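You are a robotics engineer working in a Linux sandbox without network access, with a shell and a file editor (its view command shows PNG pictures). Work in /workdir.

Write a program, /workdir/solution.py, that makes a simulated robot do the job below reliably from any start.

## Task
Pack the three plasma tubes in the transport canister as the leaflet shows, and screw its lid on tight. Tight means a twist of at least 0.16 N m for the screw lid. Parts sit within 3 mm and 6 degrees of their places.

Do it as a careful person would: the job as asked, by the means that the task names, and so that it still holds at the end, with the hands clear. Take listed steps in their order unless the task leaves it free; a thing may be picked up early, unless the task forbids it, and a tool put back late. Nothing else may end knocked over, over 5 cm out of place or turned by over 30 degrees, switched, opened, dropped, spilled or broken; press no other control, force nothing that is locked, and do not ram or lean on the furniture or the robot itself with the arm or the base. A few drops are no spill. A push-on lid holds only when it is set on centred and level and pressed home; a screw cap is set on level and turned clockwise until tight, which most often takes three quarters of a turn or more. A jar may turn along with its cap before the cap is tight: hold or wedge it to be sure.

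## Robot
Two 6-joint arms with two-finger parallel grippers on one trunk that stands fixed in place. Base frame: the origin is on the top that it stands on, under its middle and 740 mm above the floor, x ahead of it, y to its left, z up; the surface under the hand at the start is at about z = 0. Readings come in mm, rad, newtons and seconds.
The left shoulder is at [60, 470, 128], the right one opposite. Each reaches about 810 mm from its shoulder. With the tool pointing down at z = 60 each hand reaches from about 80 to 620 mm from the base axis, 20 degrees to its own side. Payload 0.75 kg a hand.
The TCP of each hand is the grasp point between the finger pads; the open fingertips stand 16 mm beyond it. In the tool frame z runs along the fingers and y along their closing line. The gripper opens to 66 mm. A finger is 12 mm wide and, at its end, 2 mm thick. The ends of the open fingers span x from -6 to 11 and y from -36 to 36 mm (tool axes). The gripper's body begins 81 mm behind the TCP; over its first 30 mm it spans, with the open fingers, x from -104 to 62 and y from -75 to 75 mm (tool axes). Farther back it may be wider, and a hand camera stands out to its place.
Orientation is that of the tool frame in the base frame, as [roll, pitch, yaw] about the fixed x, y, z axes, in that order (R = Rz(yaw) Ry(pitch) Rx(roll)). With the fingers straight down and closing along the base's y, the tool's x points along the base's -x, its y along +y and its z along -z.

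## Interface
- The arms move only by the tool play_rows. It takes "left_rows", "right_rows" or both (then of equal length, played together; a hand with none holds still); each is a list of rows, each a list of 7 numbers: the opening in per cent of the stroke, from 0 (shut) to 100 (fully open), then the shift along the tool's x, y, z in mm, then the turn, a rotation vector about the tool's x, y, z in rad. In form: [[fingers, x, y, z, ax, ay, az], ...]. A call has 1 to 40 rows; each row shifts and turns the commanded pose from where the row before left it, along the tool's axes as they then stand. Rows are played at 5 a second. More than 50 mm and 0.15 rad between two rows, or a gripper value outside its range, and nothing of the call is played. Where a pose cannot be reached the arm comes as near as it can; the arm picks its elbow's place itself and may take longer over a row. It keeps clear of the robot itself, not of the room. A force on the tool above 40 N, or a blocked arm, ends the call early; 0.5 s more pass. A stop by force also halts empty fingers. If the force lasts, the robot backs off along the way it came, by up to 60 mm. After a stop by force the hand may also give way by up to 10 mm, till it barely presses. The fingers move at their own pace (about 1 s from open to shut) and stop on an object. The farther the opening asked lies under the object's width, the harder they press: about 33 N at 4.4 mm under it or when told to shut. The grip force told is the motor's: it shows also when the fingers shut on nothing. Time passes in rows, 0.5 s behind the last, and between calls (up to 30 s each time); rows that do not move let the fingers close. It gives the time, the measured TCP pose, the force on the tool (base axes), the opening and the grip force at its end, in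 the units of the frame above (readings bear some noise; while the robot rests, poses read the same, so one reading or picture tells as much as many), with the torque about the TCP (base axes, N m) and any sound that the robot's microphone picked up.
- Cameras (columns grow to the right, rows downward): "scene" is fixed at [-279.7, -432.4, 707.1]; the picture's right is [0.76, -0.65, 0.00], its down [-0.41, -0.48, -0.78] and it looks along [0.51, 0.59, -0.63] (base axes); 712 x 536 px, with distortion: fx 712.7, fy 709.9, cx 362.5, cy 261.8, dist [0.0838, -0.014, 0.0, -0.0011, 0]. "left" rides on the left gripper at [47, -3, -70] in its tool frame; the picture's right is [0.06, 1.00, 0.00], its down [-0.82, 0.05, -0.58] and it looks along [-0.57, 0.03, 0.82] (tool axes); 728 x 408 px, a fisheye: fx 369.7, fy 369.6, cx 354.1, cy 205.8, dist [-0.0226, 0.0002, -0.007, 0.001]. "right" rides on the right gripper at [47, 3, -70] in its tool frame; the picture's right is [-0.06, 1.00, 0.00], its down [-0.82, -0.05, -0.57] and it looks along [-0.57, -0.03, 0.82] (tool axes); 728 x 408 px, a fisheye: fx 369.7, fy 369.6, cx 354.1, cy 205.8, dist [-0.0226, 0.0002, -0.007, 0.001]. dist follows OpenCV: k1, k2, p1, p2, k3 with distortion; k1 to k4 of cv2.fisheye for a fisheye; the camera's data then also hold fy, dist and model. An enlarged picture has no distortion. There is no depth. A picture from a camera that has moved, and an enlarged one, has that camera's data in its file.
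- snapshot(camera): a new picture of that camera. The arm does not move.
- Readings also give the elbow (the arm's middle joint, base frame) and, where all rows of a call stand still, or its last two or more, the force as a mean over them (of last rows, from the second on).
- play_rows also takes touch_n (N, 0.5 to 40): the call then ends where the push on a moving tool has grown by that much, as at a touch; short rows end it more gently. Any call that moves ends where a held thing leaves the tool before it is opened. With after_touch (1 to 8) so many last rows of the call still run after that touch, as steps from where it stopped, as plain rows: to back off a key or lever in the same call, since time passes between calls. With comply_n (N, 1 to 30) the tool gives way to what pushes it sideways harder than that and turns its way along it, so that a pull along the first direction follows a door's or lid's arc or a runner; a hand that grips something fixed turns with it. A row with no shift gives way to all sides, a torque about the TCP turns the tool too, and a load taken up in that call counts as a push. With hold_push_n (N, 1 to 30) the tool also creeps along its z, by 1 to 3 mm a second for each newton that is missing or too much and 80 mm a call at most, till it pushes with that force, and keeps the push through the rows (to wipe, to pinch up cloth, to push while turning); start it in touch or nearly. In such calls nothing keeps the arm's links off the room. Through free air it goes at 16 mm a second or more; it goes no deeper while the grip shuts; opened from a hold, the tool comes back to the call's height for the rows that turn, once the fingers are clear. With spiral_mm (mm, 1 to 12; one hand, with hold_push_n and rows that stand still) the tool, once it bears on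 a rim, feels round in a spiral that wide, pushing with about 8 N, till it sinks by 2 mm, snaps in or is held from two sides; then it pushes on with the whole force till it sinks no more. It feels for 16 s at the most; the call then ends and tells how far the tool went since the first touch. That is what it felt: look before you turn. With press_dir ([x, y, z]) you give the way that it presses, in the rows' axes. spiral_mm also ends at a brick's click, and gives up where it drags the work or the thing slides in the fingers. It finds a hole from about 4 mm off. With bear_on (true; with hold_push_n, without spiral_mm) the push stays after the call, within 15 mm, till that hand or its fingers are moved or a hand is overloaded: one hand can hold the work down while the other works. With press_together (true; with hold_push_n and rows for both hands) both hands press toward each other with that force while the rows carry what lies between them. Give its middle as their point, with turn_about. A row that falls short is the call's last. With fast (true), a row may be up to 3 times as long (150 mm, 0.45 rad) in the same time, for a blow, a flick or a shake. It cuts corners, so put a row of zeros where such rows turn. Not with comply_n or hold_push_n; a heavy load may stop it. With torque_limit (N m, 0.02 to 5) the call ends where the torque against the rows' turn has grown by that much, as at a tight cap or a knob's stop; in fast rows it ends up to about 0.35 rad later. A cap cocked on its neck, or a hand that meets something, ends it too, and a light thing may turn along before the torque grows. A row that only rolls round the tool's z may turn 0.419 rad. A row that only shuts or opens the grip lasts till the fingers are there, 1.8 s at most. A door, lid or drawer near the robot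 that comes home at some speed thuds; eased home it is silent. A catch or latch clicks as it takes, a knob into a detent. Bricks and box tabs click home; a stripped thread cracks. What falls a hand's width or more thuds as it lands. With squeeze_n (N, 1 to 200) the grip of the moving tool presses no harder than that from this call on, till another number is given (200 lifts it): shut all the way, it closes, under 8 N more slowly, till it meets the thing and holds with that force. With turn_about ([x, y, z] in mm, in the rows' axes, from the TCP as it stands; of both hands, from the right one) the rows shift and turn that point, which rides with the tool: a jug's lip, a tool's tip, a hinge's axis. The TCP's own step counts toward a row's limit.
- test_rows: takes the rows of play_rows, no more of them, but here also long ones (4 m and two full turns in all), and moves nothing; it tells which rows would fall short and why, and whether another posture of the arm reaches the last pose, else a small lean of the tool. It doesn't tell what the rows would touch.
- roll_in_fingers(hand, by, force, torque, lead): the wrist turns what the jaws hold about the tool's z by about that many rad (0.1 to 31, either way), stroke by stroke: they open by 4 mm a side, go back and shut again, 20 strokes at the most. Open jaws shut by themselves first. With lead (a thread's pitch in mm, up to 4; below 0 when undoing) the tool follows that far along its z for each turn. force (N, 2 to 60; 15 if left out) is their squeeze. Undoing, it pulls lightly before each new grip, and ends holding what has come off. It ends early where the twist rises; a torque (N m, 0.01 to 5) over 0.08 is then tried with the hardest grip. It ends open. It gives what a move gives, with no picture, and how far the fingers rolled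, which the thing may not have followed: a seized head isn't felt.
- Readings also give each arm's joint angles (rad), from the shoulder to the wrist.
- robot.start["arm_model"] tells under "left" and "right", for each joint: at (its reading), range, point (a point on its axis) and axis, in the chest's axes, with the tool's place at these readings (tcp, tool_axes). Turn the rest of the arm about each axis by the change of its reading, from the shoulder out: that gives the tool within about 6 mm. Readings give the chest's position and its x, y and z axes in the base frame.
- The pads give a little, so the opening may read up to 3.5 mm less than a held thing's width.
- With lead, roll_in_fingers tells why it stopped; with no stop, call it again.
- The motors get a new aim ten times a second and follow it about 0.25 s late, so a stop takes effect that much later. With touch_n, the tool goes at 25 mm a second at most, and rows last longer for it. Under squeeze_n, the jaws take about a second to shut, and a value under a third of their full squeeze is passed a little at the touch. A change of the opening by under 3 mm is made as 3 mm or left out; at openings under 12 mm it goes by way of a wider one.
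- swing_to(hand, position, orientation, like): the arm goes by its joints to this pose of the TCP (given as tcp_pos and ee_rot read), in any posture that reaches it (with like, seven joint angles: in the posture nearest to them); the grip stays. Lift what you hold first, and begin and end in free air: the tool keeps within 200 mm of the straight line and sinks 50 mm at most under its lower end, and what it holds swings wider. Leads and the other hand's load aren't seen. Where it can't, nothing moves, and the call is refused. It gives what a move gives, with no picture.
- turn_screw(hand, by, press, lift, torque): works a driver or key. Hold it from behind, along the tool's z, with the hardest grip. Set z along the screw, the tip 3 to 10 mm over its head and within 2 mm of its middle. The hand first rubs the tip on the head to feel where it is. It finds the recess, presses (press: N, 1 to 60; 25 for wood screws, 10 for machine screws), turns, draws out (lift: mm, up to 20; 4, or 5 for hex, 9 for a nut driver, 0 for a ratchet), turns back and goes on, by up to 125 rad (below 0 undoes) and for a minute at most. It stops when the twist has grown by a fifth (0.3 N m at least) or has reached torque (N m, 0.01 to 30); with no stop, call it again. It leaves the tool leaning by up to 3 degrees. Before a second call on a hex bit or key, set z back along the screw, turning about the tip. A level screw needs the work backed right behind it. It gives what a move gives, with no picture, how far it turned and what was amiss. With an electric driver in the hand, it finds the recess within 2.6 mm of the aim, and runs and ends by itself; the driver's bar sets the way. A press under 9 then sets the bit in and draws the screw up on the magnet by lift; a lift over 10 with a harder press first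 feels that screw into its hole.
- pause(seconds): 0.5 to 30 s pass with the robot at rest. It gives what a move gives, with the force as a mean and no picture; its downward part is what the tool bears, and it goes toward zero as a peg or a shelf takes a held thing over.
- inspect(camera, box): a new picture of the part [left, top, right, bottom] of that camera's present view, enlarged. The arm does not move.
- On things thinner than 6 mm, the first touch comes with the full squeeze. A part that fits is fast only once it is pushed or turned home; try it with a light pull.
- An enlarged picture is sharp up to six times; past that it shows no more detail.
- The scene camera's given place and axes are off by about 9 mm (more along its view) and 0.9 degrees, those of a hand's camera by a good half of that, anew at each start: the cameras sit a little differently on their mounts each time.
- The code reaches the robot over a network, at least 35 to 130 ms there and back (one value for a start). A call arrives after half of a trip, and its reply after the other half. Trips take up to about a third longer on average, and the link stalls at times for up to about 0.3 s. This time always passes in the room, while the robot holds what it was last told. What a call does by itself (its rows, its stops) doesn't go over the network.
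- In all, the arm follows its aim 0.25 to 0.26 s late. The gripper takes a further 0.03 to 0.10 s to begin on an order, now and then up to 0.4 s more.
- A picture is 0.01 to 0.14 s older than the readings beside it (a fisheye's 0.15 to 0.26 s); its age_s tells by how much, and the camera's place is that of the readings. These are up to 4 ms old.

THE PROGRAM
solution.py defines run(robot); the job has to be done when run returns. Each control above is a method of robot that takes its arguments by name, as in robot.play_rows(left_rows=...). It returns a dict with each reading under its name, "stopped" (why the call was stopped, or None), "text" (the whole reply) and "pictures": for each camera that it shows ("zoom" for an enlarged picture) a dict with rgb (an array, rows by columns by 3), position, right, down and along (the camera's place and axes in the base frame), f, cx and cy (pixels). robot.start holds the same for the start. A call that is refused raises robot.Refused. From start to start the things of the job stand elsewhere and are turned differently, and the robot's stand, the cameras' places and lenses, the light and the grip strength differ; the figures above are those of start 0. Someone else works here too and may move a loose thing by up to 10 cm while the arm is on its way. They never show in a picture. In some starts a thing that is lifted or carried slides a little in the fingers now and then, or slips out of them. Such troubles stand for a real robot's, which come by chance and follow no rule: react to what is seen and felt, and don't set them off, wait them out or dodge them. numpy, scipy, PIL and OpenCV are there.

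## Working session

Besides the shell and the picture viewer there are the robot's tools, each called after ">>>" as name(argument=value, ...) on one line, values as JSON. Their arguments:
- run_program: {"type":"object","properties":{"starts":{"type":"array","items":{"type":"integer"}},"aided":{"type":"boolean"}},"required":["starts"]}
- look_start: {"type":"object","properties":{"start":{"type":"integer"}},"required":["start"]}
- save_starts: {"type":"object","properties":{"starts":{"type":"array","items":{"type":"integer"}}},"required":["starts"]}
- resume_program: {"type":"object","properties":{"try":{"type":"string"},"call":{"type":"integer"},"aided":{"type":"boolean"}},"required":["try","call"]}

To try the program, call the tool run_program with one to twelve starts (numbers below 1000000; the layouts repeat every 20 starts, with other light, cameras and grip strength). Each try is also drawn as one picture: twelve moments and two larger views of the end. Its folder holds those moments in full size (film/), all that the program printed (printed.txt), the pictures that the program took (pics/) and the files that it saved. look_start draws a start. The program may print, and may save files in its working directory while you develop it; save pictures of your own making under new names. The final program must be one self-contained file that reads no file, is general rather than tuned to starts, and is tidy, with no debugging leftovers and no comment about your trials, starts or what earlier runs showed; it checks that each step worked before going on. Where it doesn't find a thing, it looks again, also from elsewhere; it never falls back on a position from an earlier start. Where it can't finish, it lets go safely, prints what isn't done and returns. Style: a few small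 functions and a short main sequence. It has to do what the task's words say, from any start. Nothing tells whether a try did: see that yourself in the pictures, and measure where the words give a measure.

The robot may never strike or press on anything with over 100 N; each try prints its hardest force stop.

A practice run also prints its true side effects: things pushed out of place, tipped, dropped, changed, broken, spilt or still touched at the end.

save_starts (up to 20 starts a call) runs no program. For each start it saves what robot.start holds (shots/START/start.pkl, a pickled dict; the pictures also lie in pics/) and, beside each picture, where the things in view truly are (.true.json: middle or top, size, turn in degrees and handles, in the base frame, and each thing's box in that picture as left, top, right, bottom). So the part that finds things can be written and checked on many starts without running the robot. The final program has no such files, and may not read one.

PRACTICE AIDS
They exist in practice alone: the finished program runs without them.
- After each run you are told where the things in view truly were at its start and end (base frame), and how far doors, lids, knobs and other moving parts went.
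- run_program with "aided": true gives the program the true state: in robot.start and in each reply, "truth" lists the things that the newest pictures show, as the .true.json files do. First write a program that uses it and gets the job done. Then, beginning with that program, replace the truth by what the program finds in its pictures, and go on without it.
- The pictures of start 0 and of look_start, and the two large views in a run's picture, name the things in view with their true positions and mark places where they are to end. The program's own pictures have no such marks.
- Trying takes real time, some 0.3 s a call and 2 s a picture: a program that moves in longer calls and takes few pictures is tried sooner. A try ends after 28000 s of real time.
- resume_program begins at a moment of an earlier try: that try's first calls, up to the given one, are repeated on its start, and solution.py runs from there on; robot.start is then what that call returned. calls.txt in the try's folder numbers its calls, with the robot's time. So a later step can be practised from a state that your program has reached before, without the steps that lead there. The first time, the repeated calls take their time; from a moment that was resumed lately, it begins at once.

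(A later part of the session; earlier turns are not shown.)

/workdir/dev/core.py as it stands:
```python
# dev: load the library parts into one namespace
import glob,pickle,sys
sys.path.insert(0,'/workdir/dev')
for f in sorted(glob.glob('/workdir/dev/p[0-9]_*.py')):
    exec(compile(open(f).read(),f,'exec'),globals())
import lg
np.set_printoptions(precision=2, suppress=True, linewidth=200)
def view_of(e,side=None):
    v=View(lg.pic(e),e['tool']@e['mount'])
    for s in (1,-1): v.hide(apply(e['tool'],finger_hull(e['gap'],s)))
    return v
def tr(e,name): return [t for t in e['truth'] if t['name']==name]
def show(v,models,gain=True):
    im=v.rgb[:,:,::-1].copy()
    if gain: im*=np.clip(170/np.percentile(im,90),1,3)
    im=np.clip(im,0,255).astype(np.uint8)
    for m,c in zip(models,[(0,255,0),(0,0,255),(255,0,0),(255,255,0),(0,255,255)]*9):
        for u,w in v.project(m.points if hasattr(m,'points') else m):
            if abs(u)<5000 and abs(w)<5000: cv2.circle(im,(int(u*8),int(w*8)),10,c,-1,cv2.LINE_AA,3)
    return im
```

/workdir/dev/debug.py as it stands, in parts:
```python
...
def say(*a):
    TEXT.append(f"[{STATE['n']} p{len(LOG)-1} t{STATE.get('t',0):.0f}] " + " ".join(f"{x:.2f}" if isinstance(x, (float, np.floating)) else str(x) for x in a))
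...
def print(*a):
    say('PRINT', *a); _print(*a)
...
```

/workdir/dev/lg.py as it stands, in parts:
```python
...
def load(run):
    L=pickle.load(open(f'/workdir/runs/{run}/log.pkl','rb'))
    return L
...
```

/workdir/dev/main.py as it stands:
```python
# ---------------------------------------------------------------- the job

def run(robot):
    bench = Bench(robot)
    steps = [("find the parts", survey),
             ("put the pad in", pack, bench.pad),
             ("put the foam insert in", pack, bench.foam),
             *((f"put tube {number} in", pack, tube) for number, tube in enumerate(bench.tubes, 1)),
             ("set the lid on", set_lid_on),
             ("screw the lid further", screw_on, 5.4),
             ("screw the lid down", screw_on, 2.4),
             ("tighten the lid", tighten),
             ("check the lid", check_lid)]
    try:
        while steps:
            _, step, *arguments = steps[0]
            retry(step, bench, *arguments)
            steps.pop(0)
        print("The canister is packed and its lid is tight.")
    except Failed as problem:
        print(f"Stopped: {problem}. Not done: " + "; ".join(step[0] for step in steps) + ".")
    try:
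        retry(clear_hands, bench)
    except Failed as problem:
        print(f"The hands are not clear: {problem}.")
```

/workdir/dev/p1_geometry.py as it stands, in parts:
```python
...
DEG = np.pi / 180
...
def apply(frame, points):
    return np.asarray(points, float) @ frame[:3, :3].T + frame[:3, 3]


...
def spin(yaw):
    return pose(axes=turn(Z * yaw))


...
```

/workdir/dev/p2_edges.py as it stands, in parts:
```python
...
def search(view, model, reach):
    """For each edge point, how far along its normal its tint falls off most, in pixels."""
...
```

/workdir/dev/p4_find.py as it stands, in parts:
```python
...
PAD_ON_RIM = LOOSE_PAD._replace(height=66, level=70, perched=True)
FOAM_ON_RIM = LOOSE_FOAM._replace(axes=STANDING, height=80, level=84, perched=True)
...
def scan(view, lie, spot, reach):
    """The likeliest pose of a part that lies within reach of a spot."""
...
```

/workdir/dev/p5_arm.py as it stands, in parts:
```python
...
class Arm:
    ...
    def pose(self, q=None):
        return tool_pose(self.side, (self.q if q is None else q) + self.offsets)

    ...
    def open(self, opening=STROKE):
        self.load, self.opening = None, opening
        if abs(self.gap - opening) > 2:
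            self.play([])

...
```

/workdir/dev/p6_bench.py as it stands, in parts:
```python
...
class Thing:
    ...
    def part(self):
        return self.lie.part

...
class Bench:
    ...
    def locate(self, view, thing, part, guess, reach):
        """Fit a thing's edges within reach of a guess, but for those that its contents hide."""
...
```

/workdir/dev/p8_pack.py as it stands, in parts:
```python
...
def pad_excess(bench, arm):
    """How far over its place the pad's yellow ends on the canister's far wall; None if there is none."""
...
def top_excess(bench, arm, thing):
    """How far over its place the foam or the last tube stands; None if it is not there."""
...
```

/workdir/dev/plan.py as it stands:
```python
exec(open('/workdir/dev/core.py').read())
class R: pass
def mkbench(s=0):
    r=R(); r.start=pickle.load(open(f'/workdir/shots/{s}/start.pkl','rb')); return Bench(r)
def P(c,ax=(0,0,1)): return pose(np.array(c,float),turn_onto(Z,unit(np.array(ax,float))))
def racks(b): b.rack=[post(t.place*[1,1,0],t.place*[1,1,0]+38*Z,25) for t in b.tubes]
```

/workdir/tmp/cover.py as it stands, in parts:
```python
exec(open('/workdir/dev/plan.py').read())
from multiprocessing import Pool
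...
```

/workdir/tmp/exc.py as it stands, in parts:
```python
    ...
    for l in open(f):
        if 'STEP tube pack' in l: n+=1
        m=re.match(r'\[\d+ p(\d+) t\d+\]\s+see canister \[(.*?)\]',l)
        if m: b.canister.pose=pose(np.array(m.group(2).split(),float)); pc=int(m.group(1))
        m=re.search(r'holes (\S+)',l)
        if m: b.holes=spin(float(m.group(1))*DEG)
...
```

```bash
cd /workdir && cat > tmp/fp.py <<'E'
exec(open('/workdir/dev/plan.py').read())
import re
from multiprocessing import Pool
def one(f):
    L=pickle.load(open(f.replace('say.txt','log.pkl'),'rb')); b=mkbench(); out=[]; n=0; first=True
    def ex(v,lie):
        spot=b.canister.place*[1,1,0]+lie.height*Z; h=v.hidden.copy()
        r=b.locate(v,None,lie.part,scan(v,lie,spot,24),12); v.hidden=h
        ok=abs(apply(r.pose,lie.part.patch*Z)[2]-lie.height)<17 and r.visible>0.45
        return f"{r.share:.2f}{'' if ok else 'x'}"
    for l in open(f):
        if 'STEP tube pack' in l: n+=1
        m=re.match(r'\[\d+ p(\d+) t\d+\]\s+see canister \[(.*?)\]',l)
        if m:
            b.canister.pose=pose(np.array(m.group(2).split(),float)); pc=int(m.group(1))
            if first and 5<=pc:
                first=False; v=view_of(L[pc]); b.look=lambda *a: v
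                out+=['empty: pad',pad_excess(b,None),'rimfoam',ex(v,FOAM_ON_RIM),'rimpad',ex(v,PAD_ON_RIM),'nofoam',top_excess(b,None,b.foam)]
        m=re.search(r'holes (\S+)',l)
        if m: b.holes=spin(float(m.group(1))*DEG)
        m=re.search(r'excess (pad|foam insert|tube) (\S+)',l)
        if m:
            v=view_of(L[pc+1]); b.look=lambda *a: v
            if m.group(1)=='pad': out+=['| padin: rimfoam',ex(v,FOAM_ON_RIM),'rimpad',ex(v,PAD_ON_RIM),'nofoam',top_excess(b,None,b.foam),'| notube']
            elif n<3:
                b.packed=[b.pad,b.foam]+b.tubes[:n+1]; h=top_excess(b,None,b.packed[-1]); out.append(h if h is None else round(h))
    return f.split('/')[-2]+' '+' '.join(map(str,out))
with Pool(2) as p:
    for r in p.imap(one,sorted(glob.glob('/workdir/runs/038_start*/say.txt'))): print(r,flush=True)
E
time python3 tmp/fp.py
```

```text
038_start67 empty: pad None rimfoam 0.56x rimpad 0.42 nofoam None | padin: rimfoam 0.41 rimpad 0.58 nofoam None | notube None None None
038_start80 empty: pad None rimfoam 0.57x rimpad 0.20 nofoam None | padin: rimfoam 0.38 rimpad 0.56 nofoam None | notube None None None
038_start85 empty: pad None rimfoam 0.58x rimpad 0.20 nofoam None | padin: rimfoam 0.37 rimpad 0.71 nofoam None | notube None None None
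038_start86 empty: pad None rimfoam 0.58x rimpad 0.25 nofoam None | padin: rimfoam 0.38 rimpad 0.68 nofoam None | notube None None None
038_start87 empty: pad None rimfoam 0.54 rimpad 0.31 nofoam None | padin: rimfoam 0.36 rimpad 0.67 nofoam None | notube None None None
038_start89 empty: pad None rimfoam 0.57x rimpad 0.29 nofoam 42.354445576777685 | padin: rimfoam 0.36 rimpad 0.74 nofoam None | notube None None None
038_start90 empty: pad None rimfoam 0.60 rimpad 0.28 nofoam 39.944466237347896 | padin: rimfoam 0.34 rimpad 0.63 nofoam None | notube None None None
038_start91 empty: pad None rimfoam 0.47 rimpad 0.33 nofoam None | padin: rimfoam 0.36 rimpad 0.71 nofoam None | notube None None None
038_start92 empty: pad None rimfoam 0.39 rimpad 0.20 nofoam None | padin: rimfoam 0.37 rimpad 0.64 nofoam None | notube None None None
038_start95 empty: pad None rimfoam 0.50x rimpad 0.31 nofoam None | padin: rimfoam 0.35 rimpad 0.49 nofoam None | notube None None None
038_start97 empty: pad None rimfoam 0.39 rimpad 0.24 nofoam None | padin: rimfoam 0.45 rimpad 0.64 nofoam None | notube None None None
038_start99 empty: pad None rimfoam 0.56x rimpad 0.29 nofoam 39.26210899496525 | padin: rimfoam 0.40 rimpad 0.60 nofoam None | notube None None None
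real	0m42.782s
user	1m23.246s
sys	0m0.296s
```

```bash
cd /workdir; ls; ls dev; cat dev/build.sh; wc -l dev/p*.py dev/main.py; cat dev/inject.py
```

```text
__pycache__
dev
pics
runs
shots
solution.py
start0
tmp
build.sh
core.py
debug.py
exp0.py
exp_reach.py
exp_reach2.py
fitkin.py
inject.py
kin0.py
layouts.py
lg.py
loads.py
main.py
main_ease.py
main_lid.py
multi.py
mv.py
old
old3
p1_geometry.py
p2_edges.py
p3_parts.py
p4_find.py
p5_arm.py
p6_bench.py
p7_handle.py
p8_pack.py
plan.py
plot.py
sheet.py
show.sh
sub.py
t_base.py
t_close.py
t_phys.py
t_servo.py
truecam.py
vis0.py
#!/bin/bash
# build.sh main.py [final]
cd /workdir
if [ "$2" = final ]; then cat dev/p[0-9]_*.py $1 > solution.py; else cat dev/p[0-9]_*.py $1 dev/debug.py > solution.py; fi
python3 -m py_compile solution.py && wc -l solution.py
  150 dev/p1_geometry.py
  168 dev/p2_edges.py
   74 dev/p3_parts.py
  107 dev/p4_find.py
  269 dev/p5_arm.py
  266 dev/p6_bench.py
  233 dev/p7_handle.py
  313 dev/p8_pack.py
    6 dev/plan.py
   14 dev/plot.py
   25 dev/main.py
 1625 total


# ---- development only: let the load fall once, to practise the recovery
def _inject(robot):
    seed = int(abs(robot.start['left_tcp_pos'][0]) * 10 + abs(robot.start['right_tcp_pos'][1]) * 10) + SALT
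    rng = np.random.default_rng(seed)
    plan = dict(part=rng.choice(PARTS), skip=0, when=rng.choice(WHENS), done=False)
    if plan['part'] == 'tube': plan['skip'] = rng.integers(0, 3)
    _print('inject', plan['part'], plan['skip'], plan['when'])
    def due(arm, when):
        return (not plan['done'] and arm.load and arm.load.part.name == plan['part'] and when == plan['when']
                and STATE['takes'].get(plan['part'], 0) > plan['skip'])
    def drop(arm):
        plan['done'] = True; say('DROP at', arm.load_pose()[:3, 3])
        arm.opening = min(arm.gap + 5, 66); load, arm.load = arm.load, None; arm.play([]); arm.load = load; arm.opening = 0.0; arm.play([])
    STATE['takes'] = {}
    def taken(r, b, arm, thing, *a):
        STATE['takes'][thing.part.name] = STATE['takes'].get(thing.part.name, 0) + 1
        if due(arm, 'take'): drop(arm)
    wrap(None, 'take', taken)
    def before_sweep(arm, goal):
        if due(arm, 'lift'): drop(arm)
        if due(arm, 'mid'):
            plan['done'] = True; arm.sweep((arm.q + goal) / 2); drop(arm)
    wrap(Arm, 'sweep', None, before_sweep)
    wrap(None, 'check_load', None, lambda arm: drop(arm) if due(arm, 'look') else None)
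    wrap(Arm, 'settle', None, lambda arm, g: drop(arm) if due(arm, 'over') else None)
    wrap(Arm, 'move', lambda r, arm, g, *a, **k: drop(arm) if due(arm, 'high') and STATE.get('step') and not a and norm((arm.load_pose()[:2, 3] - STATE['bench'].canister.place[:2])) < 25 else None)
wrap(None, 'survey', None, lambda b: STATE.update(bench=b))
_run2 = run
def run(robot):
    _inject(robot); _run2(robot)
```

```bash
cd /workdir; cat dev/p1_geometry.py dev/p2_edges.py
```

```text
"""Pack pad, foam insert and three plasma tubes in the canister and screw its lid on.

Lengths are in mm, angles in rad. A pose is a 4 x 4 matrix in the base frame. Every part is
a cylinder whose outline is fitted to the edges in the pictures of the hand cameras.
"""
import itertools
from collections import namedtuple
from functools import partial

import cv2
import numpy as np
from numpy.linalg import inv, norm
from scipy.optimize import least_squares
from scipy.spatial.transform import Rotation

X, Y, Z = np.eye(3)
DEG = np.pi / 180


class Failed(Exception):
    """A step could not be done."""


# ---------------------------------------------------------------- geometry

def unit(v):
    return v / np.maximum(norm(v, axis=-1, keepdims=True), 1e-12)


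def angle(a, b):
    return np.arccos(np.clip(unit(a) @ unit(b), -1, 1))


def turn(vector):
    """Rotation matrix of a rotation vector."""
    return cv2.Rodrigues(np.array(vector, float))[0]


def turn_of(matrix):
    return Rotation.from_matrix(matrix).as_rotvec()


def turn_onto(a, b):
    """The smallest rotation that takes direction a to direction b."""
    return turn(unit(np.cross(a, b + 1e-7 * np.array([1, 2, 3]))) * angle(a, b))


def pose(place=(0, 0, 0), axes=np.eye(3)):
    matrix = np.eye(4)
    matrix[:3, :3], matrix[:3, 3] = axes, place
    return matrix


def apply(frame, points):
    return np.asarray(points, float) @ frame[:3, :3].T + frame[:3, 3]


def shifted(frame, shift):
    return pose(frame[:3, 3] + shift, frame[:3, :3])


def spin(yaw):
    return pose(axes=turn(Z * yaw))


def downward(yaw, pitch=0.0):
    """Axes of a tool that points down; pitch swings its fingers toward its camera's side."""
    return turn(Z * yaw) @ np.diag([-1.0, 1, -1]) @ turn(Y * pitch)


def nudged(frame, x):
    """A pose shifted by x[:3] and turned by x[3:] degrees, in its own axes."""
    return frame @ pose(x[:3], turn(x[3:] * DEG))


def around(angles):
    """Directions in the x-y plane."""
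    return np.stack([np.cos(angles), np.sin(angles), np.zeros_like(angles)], -1)


def grid(reach, step, heights=(0,)):
    """Shifts on a square grid, at some heights."""
    along = np.arange(-reach, reach + 0.1, step)
    return np.stack(np.meshgrid(along, along, heights), -1).reshape(-1, 3)


def realigned(old, new):
    """A round part's new pose, with its old turn about its own axis."""
    return pose(new[:3, 3], turn_onto(old[:3, 2], new[:3, 2]) @ old[:3, :3])


# ---------------------------------------------------------------- arm model

SIDES = {"left": -1, "right": 1}
UPPER_ARM, FOREARM, HAND, ELBOW_BEND = 305.9, 300.0, 199.75, 0.196
JOINT_LOW = np.array([-3.0, -1.7, 0.52, -2.9, -1.7, -2.95])
JOINT_HIGH = np.array([3.0, 1.15, 2.95, 2.9, 2.1, 2.95])
STIFFNESS = np.array([43, 265, 227, 10, 37, 10.0])        # of the joints, in N m to a rad
FRICTION = 1e-3 * np.array([[-2, -37, -14.5, -3.7, -2.5, -3], [2.8, -2.5, -1.2, 3, 5.6, 3.6]])
STROKE = 66.0
TIP = 16.0                                 # the fingertips' place along the tool's z
PAD_X = 3.5                                # the middle of the finger pads along the tool's x
FLANGE = np.array([[0, 0, 1.0], [0, 1, 0], [-1, 0, 0]])


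def shoulder(side):
    return np.array([60, -470 * side, 128.0])


def tool_pose(side, q):
    """Forward kinematics of the six joints."""
    waist = turn(Z * side * q[0])
    fore = waist @ turn(Y * (q[1] + q[2] - np.pi / 2))
    axes = fore @ turn(X * side * q[3]) @ turn(Y * q[4]) @ turn(X * side * q[5]) @ FLANGE
    upper = waist @ turn(Y * (q[1] + ELBOW_BEND))
    return pose(shoulder(side) + UPPER_ARM * upper[:, 2] + FOREARM * fore[:, 0] + HAND * axes[:, 2], axes)


def joints_for(side, frame, bend=1):
    """Inverse kinematics, with the elbow up and the wrist bent down (1) or up (-1)."""
    wrist = frame[:3, 3] - HAND * frame[:3, 2] - shoulder(side)
    wrist *= min(1, 600 / norm(wrist))
    heading, out, span = np.arctan2(wrist[1], wrist[0]), np.hypot(*wrist[:2]), norm(wrist)
    cosine = (UPPER_ARM ** 2 + span ** 2 - FOREARM ** 2) / (2 * UPPER_ARM * span)
    lean = np.arctan2(out, wrist[2]) - np.arccos(np.clip(cosine, -1, 1))
    dip = np.arctan2(UPPER_ARM * np.cos(lean) - wrist[2], out - UPPER_ARM * np.sin(lean))
    m = (turn(Z * heading) @ turn(Y * dip)).T @ frame[:3, :3] @ FLANGE.T
    return np.array([side * heading, lean - ELBOW_BEND, dip + np.pi / 2 - lean + ELBOW_BEND,
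                     side * np.arctan2(bend * m[1, 0], -bend * m[2, 0]), bend * np.arccos(np.clip(m[0, 0], -1, 1)),
                     side * np.arctan2(bend * m[0, 1], bend * m[0, 2])])


def friction(q):
    """By how much a joint's command has to lead it to turn it back (first row) or on (second row)."""
    out = UPPER_ARM * np.sin(q[1] + ELBOW_BEND) + FOREARM * np.sin(q[1] + q[2])
    return FRICTION - np.outer([8.8e-5, 2.4e-5], np.eye(6)[1]) * (out - 400)     # the shoulder's grows with its load


def slack(q):
    """How far the joints are from their limits, from a straight wrist, and the hand from the forearm."""
    return min(*(q - JOINT_LOW), *(JOINT_HIGH - q), abs(q[4]) - 0.3, max(1.85 - q[4], 2.3 - abs(q[5])))


def camera_mount(side):
    """The hand camera's given pose in the tool frame."""
    along = unit(np.array([-0.574, -0.034 * side, 0.818]))
    down = unit(np.cross(along, [-0.0596 * side, 0.9982, 0]))
    return pose([47.2, 2.9 * side, -69.7 + 0.25 * side], np.c_[np.cross(down, along), down, along])


# ---------------------------------------------------------------- edge fitting

BRIGHT = np.array([1, 1, 1]) / 3          # tints: weights on the logarithms of red, green, blue
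DARK = -BRIGHT
YELLOW = np.array([-1.2, 2.2, -1.0])
ORANGE = np.array([1.0, -0.6, -0.4])
PURPLE = np.array([0.6, -1.2, 0.6])
TAN = np.array([1.0, 0, -1.0])
ANY = np.zeros(3)                         # an edge between any two colours

Edges = namedtuple("Edges", "points normals tints")
Fit = namedtuple("Fit", "pose share visible")


class View:
    """An undistorted picture, the camera's pose, and the pixels that the hand hides."""

    def __init__(self, picture, camera):
        self.rgb = cv2.GaussianBlur(picture["rgb"].astype(np.float32), (0, 0), 1.0)
        self.f, self.middle = picture["f"], np.array([picture["cx"], picture["cy"]])
        self.eye, self.axes = camera[:3, 3], camera[:3, :3]
        self.size = np.array(self.rgb.shape[1::-1])
        self.hidden = np.zeros(self.rgb.shape[:2], np.uint8)

    def project(self, points):
        p = (points - self.eye) @ self.axes
        return p[..., :2] / np.maximum(p[..., 2:], 1.0) * self.f + self.middle

    def ray(self, pixel):
        pixel = (np.asarray(pixel, float) - self.middle) / self.f
        return unit(np.concatenate([pixel, np.ones_like(pixel[..., :1])], -1) @ self.axes.T)

    def scale(self, point):
        """Pixels to the mm near a point."""
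        return self.f / max((point - self.eye) @ self.axes[:, 2], 20.0)

    def hide(self, points, grow=4):
        ahead = points[(points - self.eye) @ self.axes[:, 2] > 10]
        if len(ahead):
            hull = cv2.convexHull(np.clip(self.project(ahead), -2e4, 2e4).astype(np.int32))
            cv2.fillConvexPoly(self.hidden, hull, 1)
            cv2.polylines(self.hidden, [hull], True, 1, 2 * grow)

    def shows(self, pixels):
        inside = np.all((pixels > 2) & (pixels < self.size - 3), -1)
        u, v = np.moveaxis(np.clip(pixels, 0, self.size - 1).astype(int), -1, 0)
        return inside & (self.hidden[v, u] == 0)

    def colours(self, pixels):
        """Colours at an n x m array of pixels."""
        return cv2.remap(self.rgb, pixels.astype(np.float32), None, cv2.INTER_LINEAR,
                         borderMode=cv2.BORDER_REPLICATE)

    def tint_at(self, points, tint):
        """A tint's strength at an n x m array of points; not a number where they are hidden."""
        pixels = self.project(points)
        return np.where(self.shows(pixels), shades(self.colours(pixels)) @ tint, np.nan)


def shades(rgb):
    return np.log(rgb + 12)


def edges(eye, points, tangents, inward, tint):
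    """Edge points with the outward normals of their planes of sight; the tint lies inward."""
    normals = unit(np.cross(points - eye, tangents))
    normals *= -np.sign(np.sum(normals * inward, -1, keepdims=True))
    return Edges(points, normals, np.tile(tint, (len(points), 1)))


def joined(*lists):
    return Edges(*map(np.vstack, zip(*lists)))


def only(model, keep):
    return Edges(*(values[keep] for values in model))


def line(eye, a, b, inward, tint, count):
    return edges(eye, np.linspace(a, b, count), b - a, inward, tint)


def circle(eye, centre, radius, tint, count):
    out = around(np.arange(count) * 2 * np.pi / count)
    return edges(eye, centre + radius * out, np.cross(Z, out), -out, tint)


def near_side(eye, model):
    """Which points on a cylinder round the z axis have their wall turned toward the eye."""
    return np.sum((eye - model.points)[:, :2] * model.points[:, :2], 1) > 0


def surface(profile, count=72):
    """Points on the solid of revolution of a list of (radius, height)."""
    out = around(np.arange(count) * 2 * np.pi / count)
    return np.vstack([radius * out + height * Z for radius, height in profile])


def outline(eye, profile, tint, count):
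    """Evenly spaced points on the silhouette of a convex solid of revolution."""
    points = surface(profile)
    middle = points.mean(0)
    seen = (points - eye) @ turn_onto(Z, middle - eye)
    flat = seen[:, :2] / np.maximum(seen[:, 2:], 1.0)
    hull = cv2.convexHull(flat.astype(np.float32), returnPoints=False)[:, 0]
    hull = np.r_[hull, hull[0]]
    along = np.r_[0, np.cumsum(norm(np.diff(flat[hull], axis=0), axis=1))] + 1e-9 * np.arange(len(hull))
    index = np.interp((np.arange(count) + 0.5) / count * along[-1], along, np.arange(len(hull)))
    first, second = points[hull[index.astype(int)]], points[hull[index.astype(int) + 1]]
    samples = first + index[:, None] % 1 * (second - first)
    return edges(eye, samples, second - first, middle - samples, tint)


def falls(model, change):
    """How much each edge point's tint falls off, given changes of colour with the points last but one."""
    return np.where(model.tints.any(1), np.sum(change * model.tints, -1), np.abs(change).mean(-1))


def search(view, model, reach):
    """For each edge point, how far along its normal its tint falls off most, in pixels."""
    pixels, across = view.project(model.points), unit((model.normals @ view.axes)[:, :2])
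    steps = np.arange(-np.ceil(reach) - 4, np.ceil(reach) + 4.1, 0.5)
    track = pixels[:, None] + across[:, None] * steps[:, None]
    rgb = view.colours(track)
    change, steps = shades(rgb[:, :-8]) - shades(rgb[:, 8:]), steps[4:-4]
    fall = falls(model, change.swapaxes(0, 1)).T * view.shows(track[:, 4:-4])
    best = np.argmax(fall * np.exp(-0.5 * (steps / reach) ** 2), 1)
    slope = norm(rgb[:, 2:-6] - rgb[:, 6:-2], axis=-1)
    weight = slope ** 4 * (np.abs(steps - steps[best, None]) <= 2) + 1e-9
    clear = fall[np.arange(len(best)), best] > 0.05
    return weight @ steps / weight.sum(1), across, clear & view.shows(pixels)


def fit(view, model, guess, shift, tilt, spin=10.0):
    """Adjust a pose, known to so many mm and degrees, till the edges model(eye) lie on the picture's.

    Gives it with the share of the visible edge points that match and the share that is visible.
    """
    spread, x = np.array([shift, shift, shift, tilt, tilt, spin], float), np.zeros(6)
    scale = view.scale(guess[:3, 3])
    reach, close = np.clip(shift * scale, 3, 40), max(1.5, 0.4 * scale)
    for width in np.r_[np.geomspace(reach, close + 1, int(2 + 2 * np.log2(reach))), close + 1]:
        frame = nudged(guess, x)
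        local = model(apply(inv(frame), view.eye))
        placed = Edges(apply(frame, local.points), local.normals @ frame[:3, :3].T, local.tints)
        miss, across, good = search(view, placed, width)
        pixels, step = view.project(placed.points), np.zeros(6)
        slopes = np.array([np.sum((view.project(apply(nudged(guess, x + dx), local.points)) - pixels) * across, 1)
                           for dx in 0.01 * np.eye(6)]).T / 0.01
        for tolerance in (width, width / 2, width / 3, width / 3):
            weight = good / (1 + ((miss - slopes @ step) / tolerance) ** 2) ** 2 / (1 + width / 3) ** 2
            step = np.linalg.solve(slopes.T * weight @ slopes + np.diag(spread ** -2),
                                   slopes.T @ (weight * miss) - x / spread ** 2)
        x = x + step
    matched, visible = good / (1 + ((miss - slopes @ step) / close) ** 4), view.shows(pixels)
    return Fit(nudged(guess, x), matched.sum() / max(visible.sum(), 1), visible.mean())


def best_shift(view, model, guess, shifts, width=1.5):
    """The guess, shifted to where the model's tints fall off most within so many mm, and how much."""
    local = model(apply(inv(guess), view.eye))
    across = unit((local.normals @ guess[:3, :3].T @ view.axes)[:, :2]) * width * view.scale(guess[:3, 3])
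    pixels = view.project(apply(guess, local.points) + shifts[:, None])
    change = shades(view.colours(pixels - across)) - shades(view.colours(pixels + across))
    scores = np.mean(np.tanh(3 * falls(local, change)) * view.shows(pixels), 1)
    return shifted(guess, shifts[np.argmax(scores)]), scores.max()
```

```bash
cd /workdir; cat dev/p3_parts.py dev/p4_find.py
```

```text
# ---------------------------------------------------------------- the parts

class Part(namedtuple("Part", "name radius half profile tint details depth squeeze")):
    """A round part. Its origin is its middle, and its z axis points to the end that belongs on top.

    The profile is that of its tinted piece. It is gripped depth mm below its top with squeeze newtons.
    """

    def edges(self, eye):
        return joined(outline(eye, self.profile, self.tint, 90), *self.details(eye))

    def hull(self, frame):
        return apply(frame, surface([(self.radius, -self.half), (self.radius, self.half)], 24))

    def foot(self, frame):
        """The height of its lowest point."""
        return self.hull(frame)[:, 2].min()

    @property
    def size(self):
        return np.hypot(self.radius, self.half)

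    @property
    def opening(self):
        return min(2 * self.radius + 14, STROKE)

    @property
    def patch(self):
        """The middle of its tinted piece, along its axis."""
        return (self.profile[0][1] + self.profile[-1][1]) / 2


def rounded(radius, top, bevel):
    return [(radius - bevel * (1 - np.cos(a)), top - bevel * (1 - np.sin(a))) for a in np.linspace(0, np.pi / 2, 4)]


def canister_details(eye):
    return [circle(eye, 30 * Z, 23.5, DARK, 70)]


def pad_details(eye):
    shoulder_line = circle(eye, 6.5 * np.sign(eye[2]) * Z, 22.45, ANY, 50)
    return [only(shoulder_line, near_side(eye, shoulder_line))]


def foam_details(eye):
    return [circle(eye, (hole - 0.5 * Z) * [1, 1, np.sign(eye[2])], 6.75, DARK, 16) for hole in HOLES
            if abs(eye[2]) - 25 > 0.4 * norm(eye)]


def tube_details(eye, low):
    body = outline(eye, [(6.5, 23)] + [(r, -z) for r, z in rounded(6.5, 40.5, 6.5)], ANY, 90)
    body.tints[body.points[:, 2] < -18] = TAN
    return [only(body, (body.points[:, 2] > low) & (body.points[:, 2] < 14))]


def lid_details(eye):
    return [circle(eye, -28.5 * Z, 27.2, DARK, 40)] if eye[2] < -29.5 - 0.3 * norm(eye) else []


HOLES = 12 * around(np.arange(3) * 2 * np.pi / 3) + 25 * Z
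CAP = [(7, 23.5), (7.8, 24.5)] + rounded(7.8, 40.5, 2)
CANISTER = Part("canister", 26.5, 31, [(26.5, -31), (26.5, 31)], ANY, canister_details, 20, 20)
PAD = Part("pad", 22.5, 8, [(21, -8), (22.45, -6.5), (22.45, 6.5), (21, 8)], YELLOW, pad_details, 9.5, 5)
FOAM = Part("foam insert", 22.5, 25, [(22.45, -25), (22.45, 25)], DARK, foam_details, 12, 8)
TUBE = Part("tube", 8, 40.5, CAP, 0.6 * PURPLE + 0.35 * DARK, partial(tube_details, low=-41), 14, 12)
RACKED_TUBE = TUBE._replace(details=partial(tube_details, low=-10))
LID = Part("lid", 30, 29.5, [(29.7, -29.5), (30, -29)] + rounded(30, 29.5, 3.5), ORANGE, lid_details, 24, 200)

# Heights of the middles of the packed parts, and of the lid when set on and when screwed down.
PAD_HOME, FOAM_HOME, TUBE_HOME, LID_SET_ON, LID_HOME = 12.0, 45.0, 60.5, 86.0, 79.7
THREAD = 0.52                              # mm of travel to a rad


# ---------------------------------------------------------------- finding parts in a picture

def leaning(tilt, count):
    """Axes that lean by so many degrees, all round."""
    return list(around(np.arange(count) * 2 * np.pi / count) * np.sin(tilt * DEG) + Z * np.cos(tilt * DEG))


# A way for a part to lie about: its possible axes, the height of its tinted piece, and how that looks from
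# above: at a height (level), a tint is stronger on one circle (inner) than on another (outer).
# A part that is perched lies on the canister.
Lie = namedtuple("Lie", "part axes height level tint inner outer perched", defaults=[False])
STANDING = [Z] + leaning(11, 6) + leaning(22, 10)
LOOSE_CANISTER = Lie(CANISTER, [Z], 31, 62, BRIGHT, 25, 20.5)
LOOSE_PAD = Lie(PAD, STANDING + leaning(33, 12), 17, 20, YELLOW, 12, 33)
LOOSE_FOAM = Lie(FOAM, STANDING + leaning(90, 30)[:15], 27, 30, DARK, 15, 40)
LOOSE_LID = Lie(LID, STANDING + leaning(90, 30)[:15], 35, 35, ORANGE, 18, 52)
STANDING_TUBE = Lie(RACKED_TUBE, [Z], 80, 80, PURPLE, 3, 17)
FALLEN_TUBE = Lie(TUBE, leaning(90, 48), 12, 12, PURPLE, 3, 17)
PAD_ON_RIM = LOOSE_PAD._replace(height=66, level=70, perched=True)
FOAM_ON_RIM = LOOSE_FOAM._replace(axes=STANDING, height=80, level=84, perched=True)
TUBE_ON_FOAM = STANDING_TUBE._replace(height=142, level=142, perched=True)
LID_ON_TUBES = LOOSE_LID._replace(axes=STANDING, height=115, level=115, perched=True)
LID_ON_CANISTER = LOOSE_LID._replace(axes=[Z], height=83, level=83, perched=True)
RING = around(np.arange(8) * np.pi / 4)
TABLE = np.moveaxis(np.mgrid[-70:370:2.0, -480:480:2.0, 0:1][..., 0], 0, -1)


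def spots(view, lie):
    """Places where the picture looks as if a part lay there, the likeliest first."""
    score, places = 0, TABLE + lie.level * Z
    for out in around(np.arange(16) * np.pi / 8):
        inner, outer = (view.tint_at(places + radius * out, lie.tint) for radius in (lie.inner, lie.outer))
        score += np.nan_to_num(np.tanh(2 * (inner - outer))) / 16
    score = cv2.GaussianBlur(score, (0, 0), abs(lie.outer - lie.inner) / 10)
    peaks = (score > 0.25) & (score == cv2.dilate(score, np.ones((21, 21)))) & (places[..., 0] < 350)
    return (TABLE + lie.height * Z)[peaks][np.argsort(-score[peaks])]


def boards(view):
    """Where the table is covered by the tan boards. What lies in a shadow is bluer as well as darker."""
    tan = view.tint_at(TABLE + 10 * Z, TAN + 0.3 * DARK)
    covered = np.nan_to_num(tan - np.nanmedian(tan[20:150, 80:400])) > 0.09
    covered = cv2.morphologyEx(covered.astype(np.uint8), cv2.MORPH_OPEN, np.ones((7, 7), np.uint8))
    return cv2.dilate(covered, np.ones((5, 5), np.uint8)) > 0


def purple_caps(view, foam):
    """How purple the picture is over each hole of the foam, where a packed tube has its cap."""
    caps = HOLES[:, None] + 6 * RING + (TUBE_HOME + TUBE.half - FOAM_HOME - FOAM.half) * Z
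    return np.nan_to_num(view.tint_at(apply(foam, caps), PURPLE)).mean(1)


def spun(view, foam, filled=0):
    """The foam's pose, turned till its free holes lie on dark spots and the filled ones under purple ones."""
    holes = (HOLES[:, None] + 4.5 * RING) * [1, 1, np.sign(apply(inv(foam), view.eye)[2])]

    def score(frame):
        dark = np.nan_to_num(view.tint_at(apply(frame, holes), DARK) + 5).mean(1)
        return dark[filled:].sum() / max(3 - filled, 1) + purple_caps(view, frame)[:filled].sum()
    return max((foam @ spin(a * DEG) for a in (range(-180, 180, 2) if filled else range(-60, 60, 2))), key=score)


def flipped(frame):
    return frame @ pose(axes=turn(X * np.pi))


def refine(view, part, guess, shift=3, tilt=5):
    """Fit a part's outline and then its details."""
    if part is FOAM:
        bare = partial(outline, profile=part.profile, tint=part.tint, count=90)
        guess, shift, tilt = spun(view, fit(view, bare, guess, shift, tilt).pose), 2, 3
    return fit(view, part.edges, guess, shift, tilt)


def scan(view, lie, spot, reach):
    """The likeliest pose of a part that lies within reach of a spot."""
    part = lie.part
    model = partial(outline, profile=part.profile, tint=part.tint, count=60) if part in (FOAM, LID) else part.edges
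    guesses = [best_shift(view, model, pose(spot - axis * part.patch, turn_onto(Z, axis)), grid(reach, 2))
               for axis in lie.axes]
    guesses.sort(key=lambda guess: -guess[1])
    return max((refine(view, part, guess, 4, 8) for guess, _ in guesses[:5]), key=lambda found: found.share).pose


def pad_tilt(view, found):
    """The pad's outline fits more than one tilt; the edge of its face tells them apart."""
    def with_face(eye):
        return joined(PAD.edges(eye), circle(eye, PAD.half * np.sign(eye[2]) * Z, 21.1, ANY, 70))
    place = found.pose[:3, 3]
    axes = [found.pose[:3, 2]] + [turn_onto(Z, view.eye - place) @ axis for axis in leaning(12, 8) + leaning(26, 8)]
    fits = [fit(view, PAD.edges, pose(place, turn_onto(Z, axis)), 2, 6) for axis in axes]
    return max(fits, key=lambda rough: fit(view, with_face, rough.pose, 0.3, 3).share)


def right_way_up(view, part, found):
    """Tell the lid's open end from its top; of pad and foam, either end may be on top."""
    def merit(lid):                        # it tells more if the mouth's inner edge matches too
        return lid.share + 0.13 * len(lid_details(apply(inv(lid.pose), view.eye))) + 0.03 * (lid is found)
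    if part is LID:
        return max(found, refine(view, part, flipped(found.pose)), key=merit)
    if part is PAD:
        found = pad_tilt(view, found)
    if part in (PAD, FOAM) and found.pose[2, 2] < 0:
        return found._replace(pose=flipped(found.pose))
    return found
```

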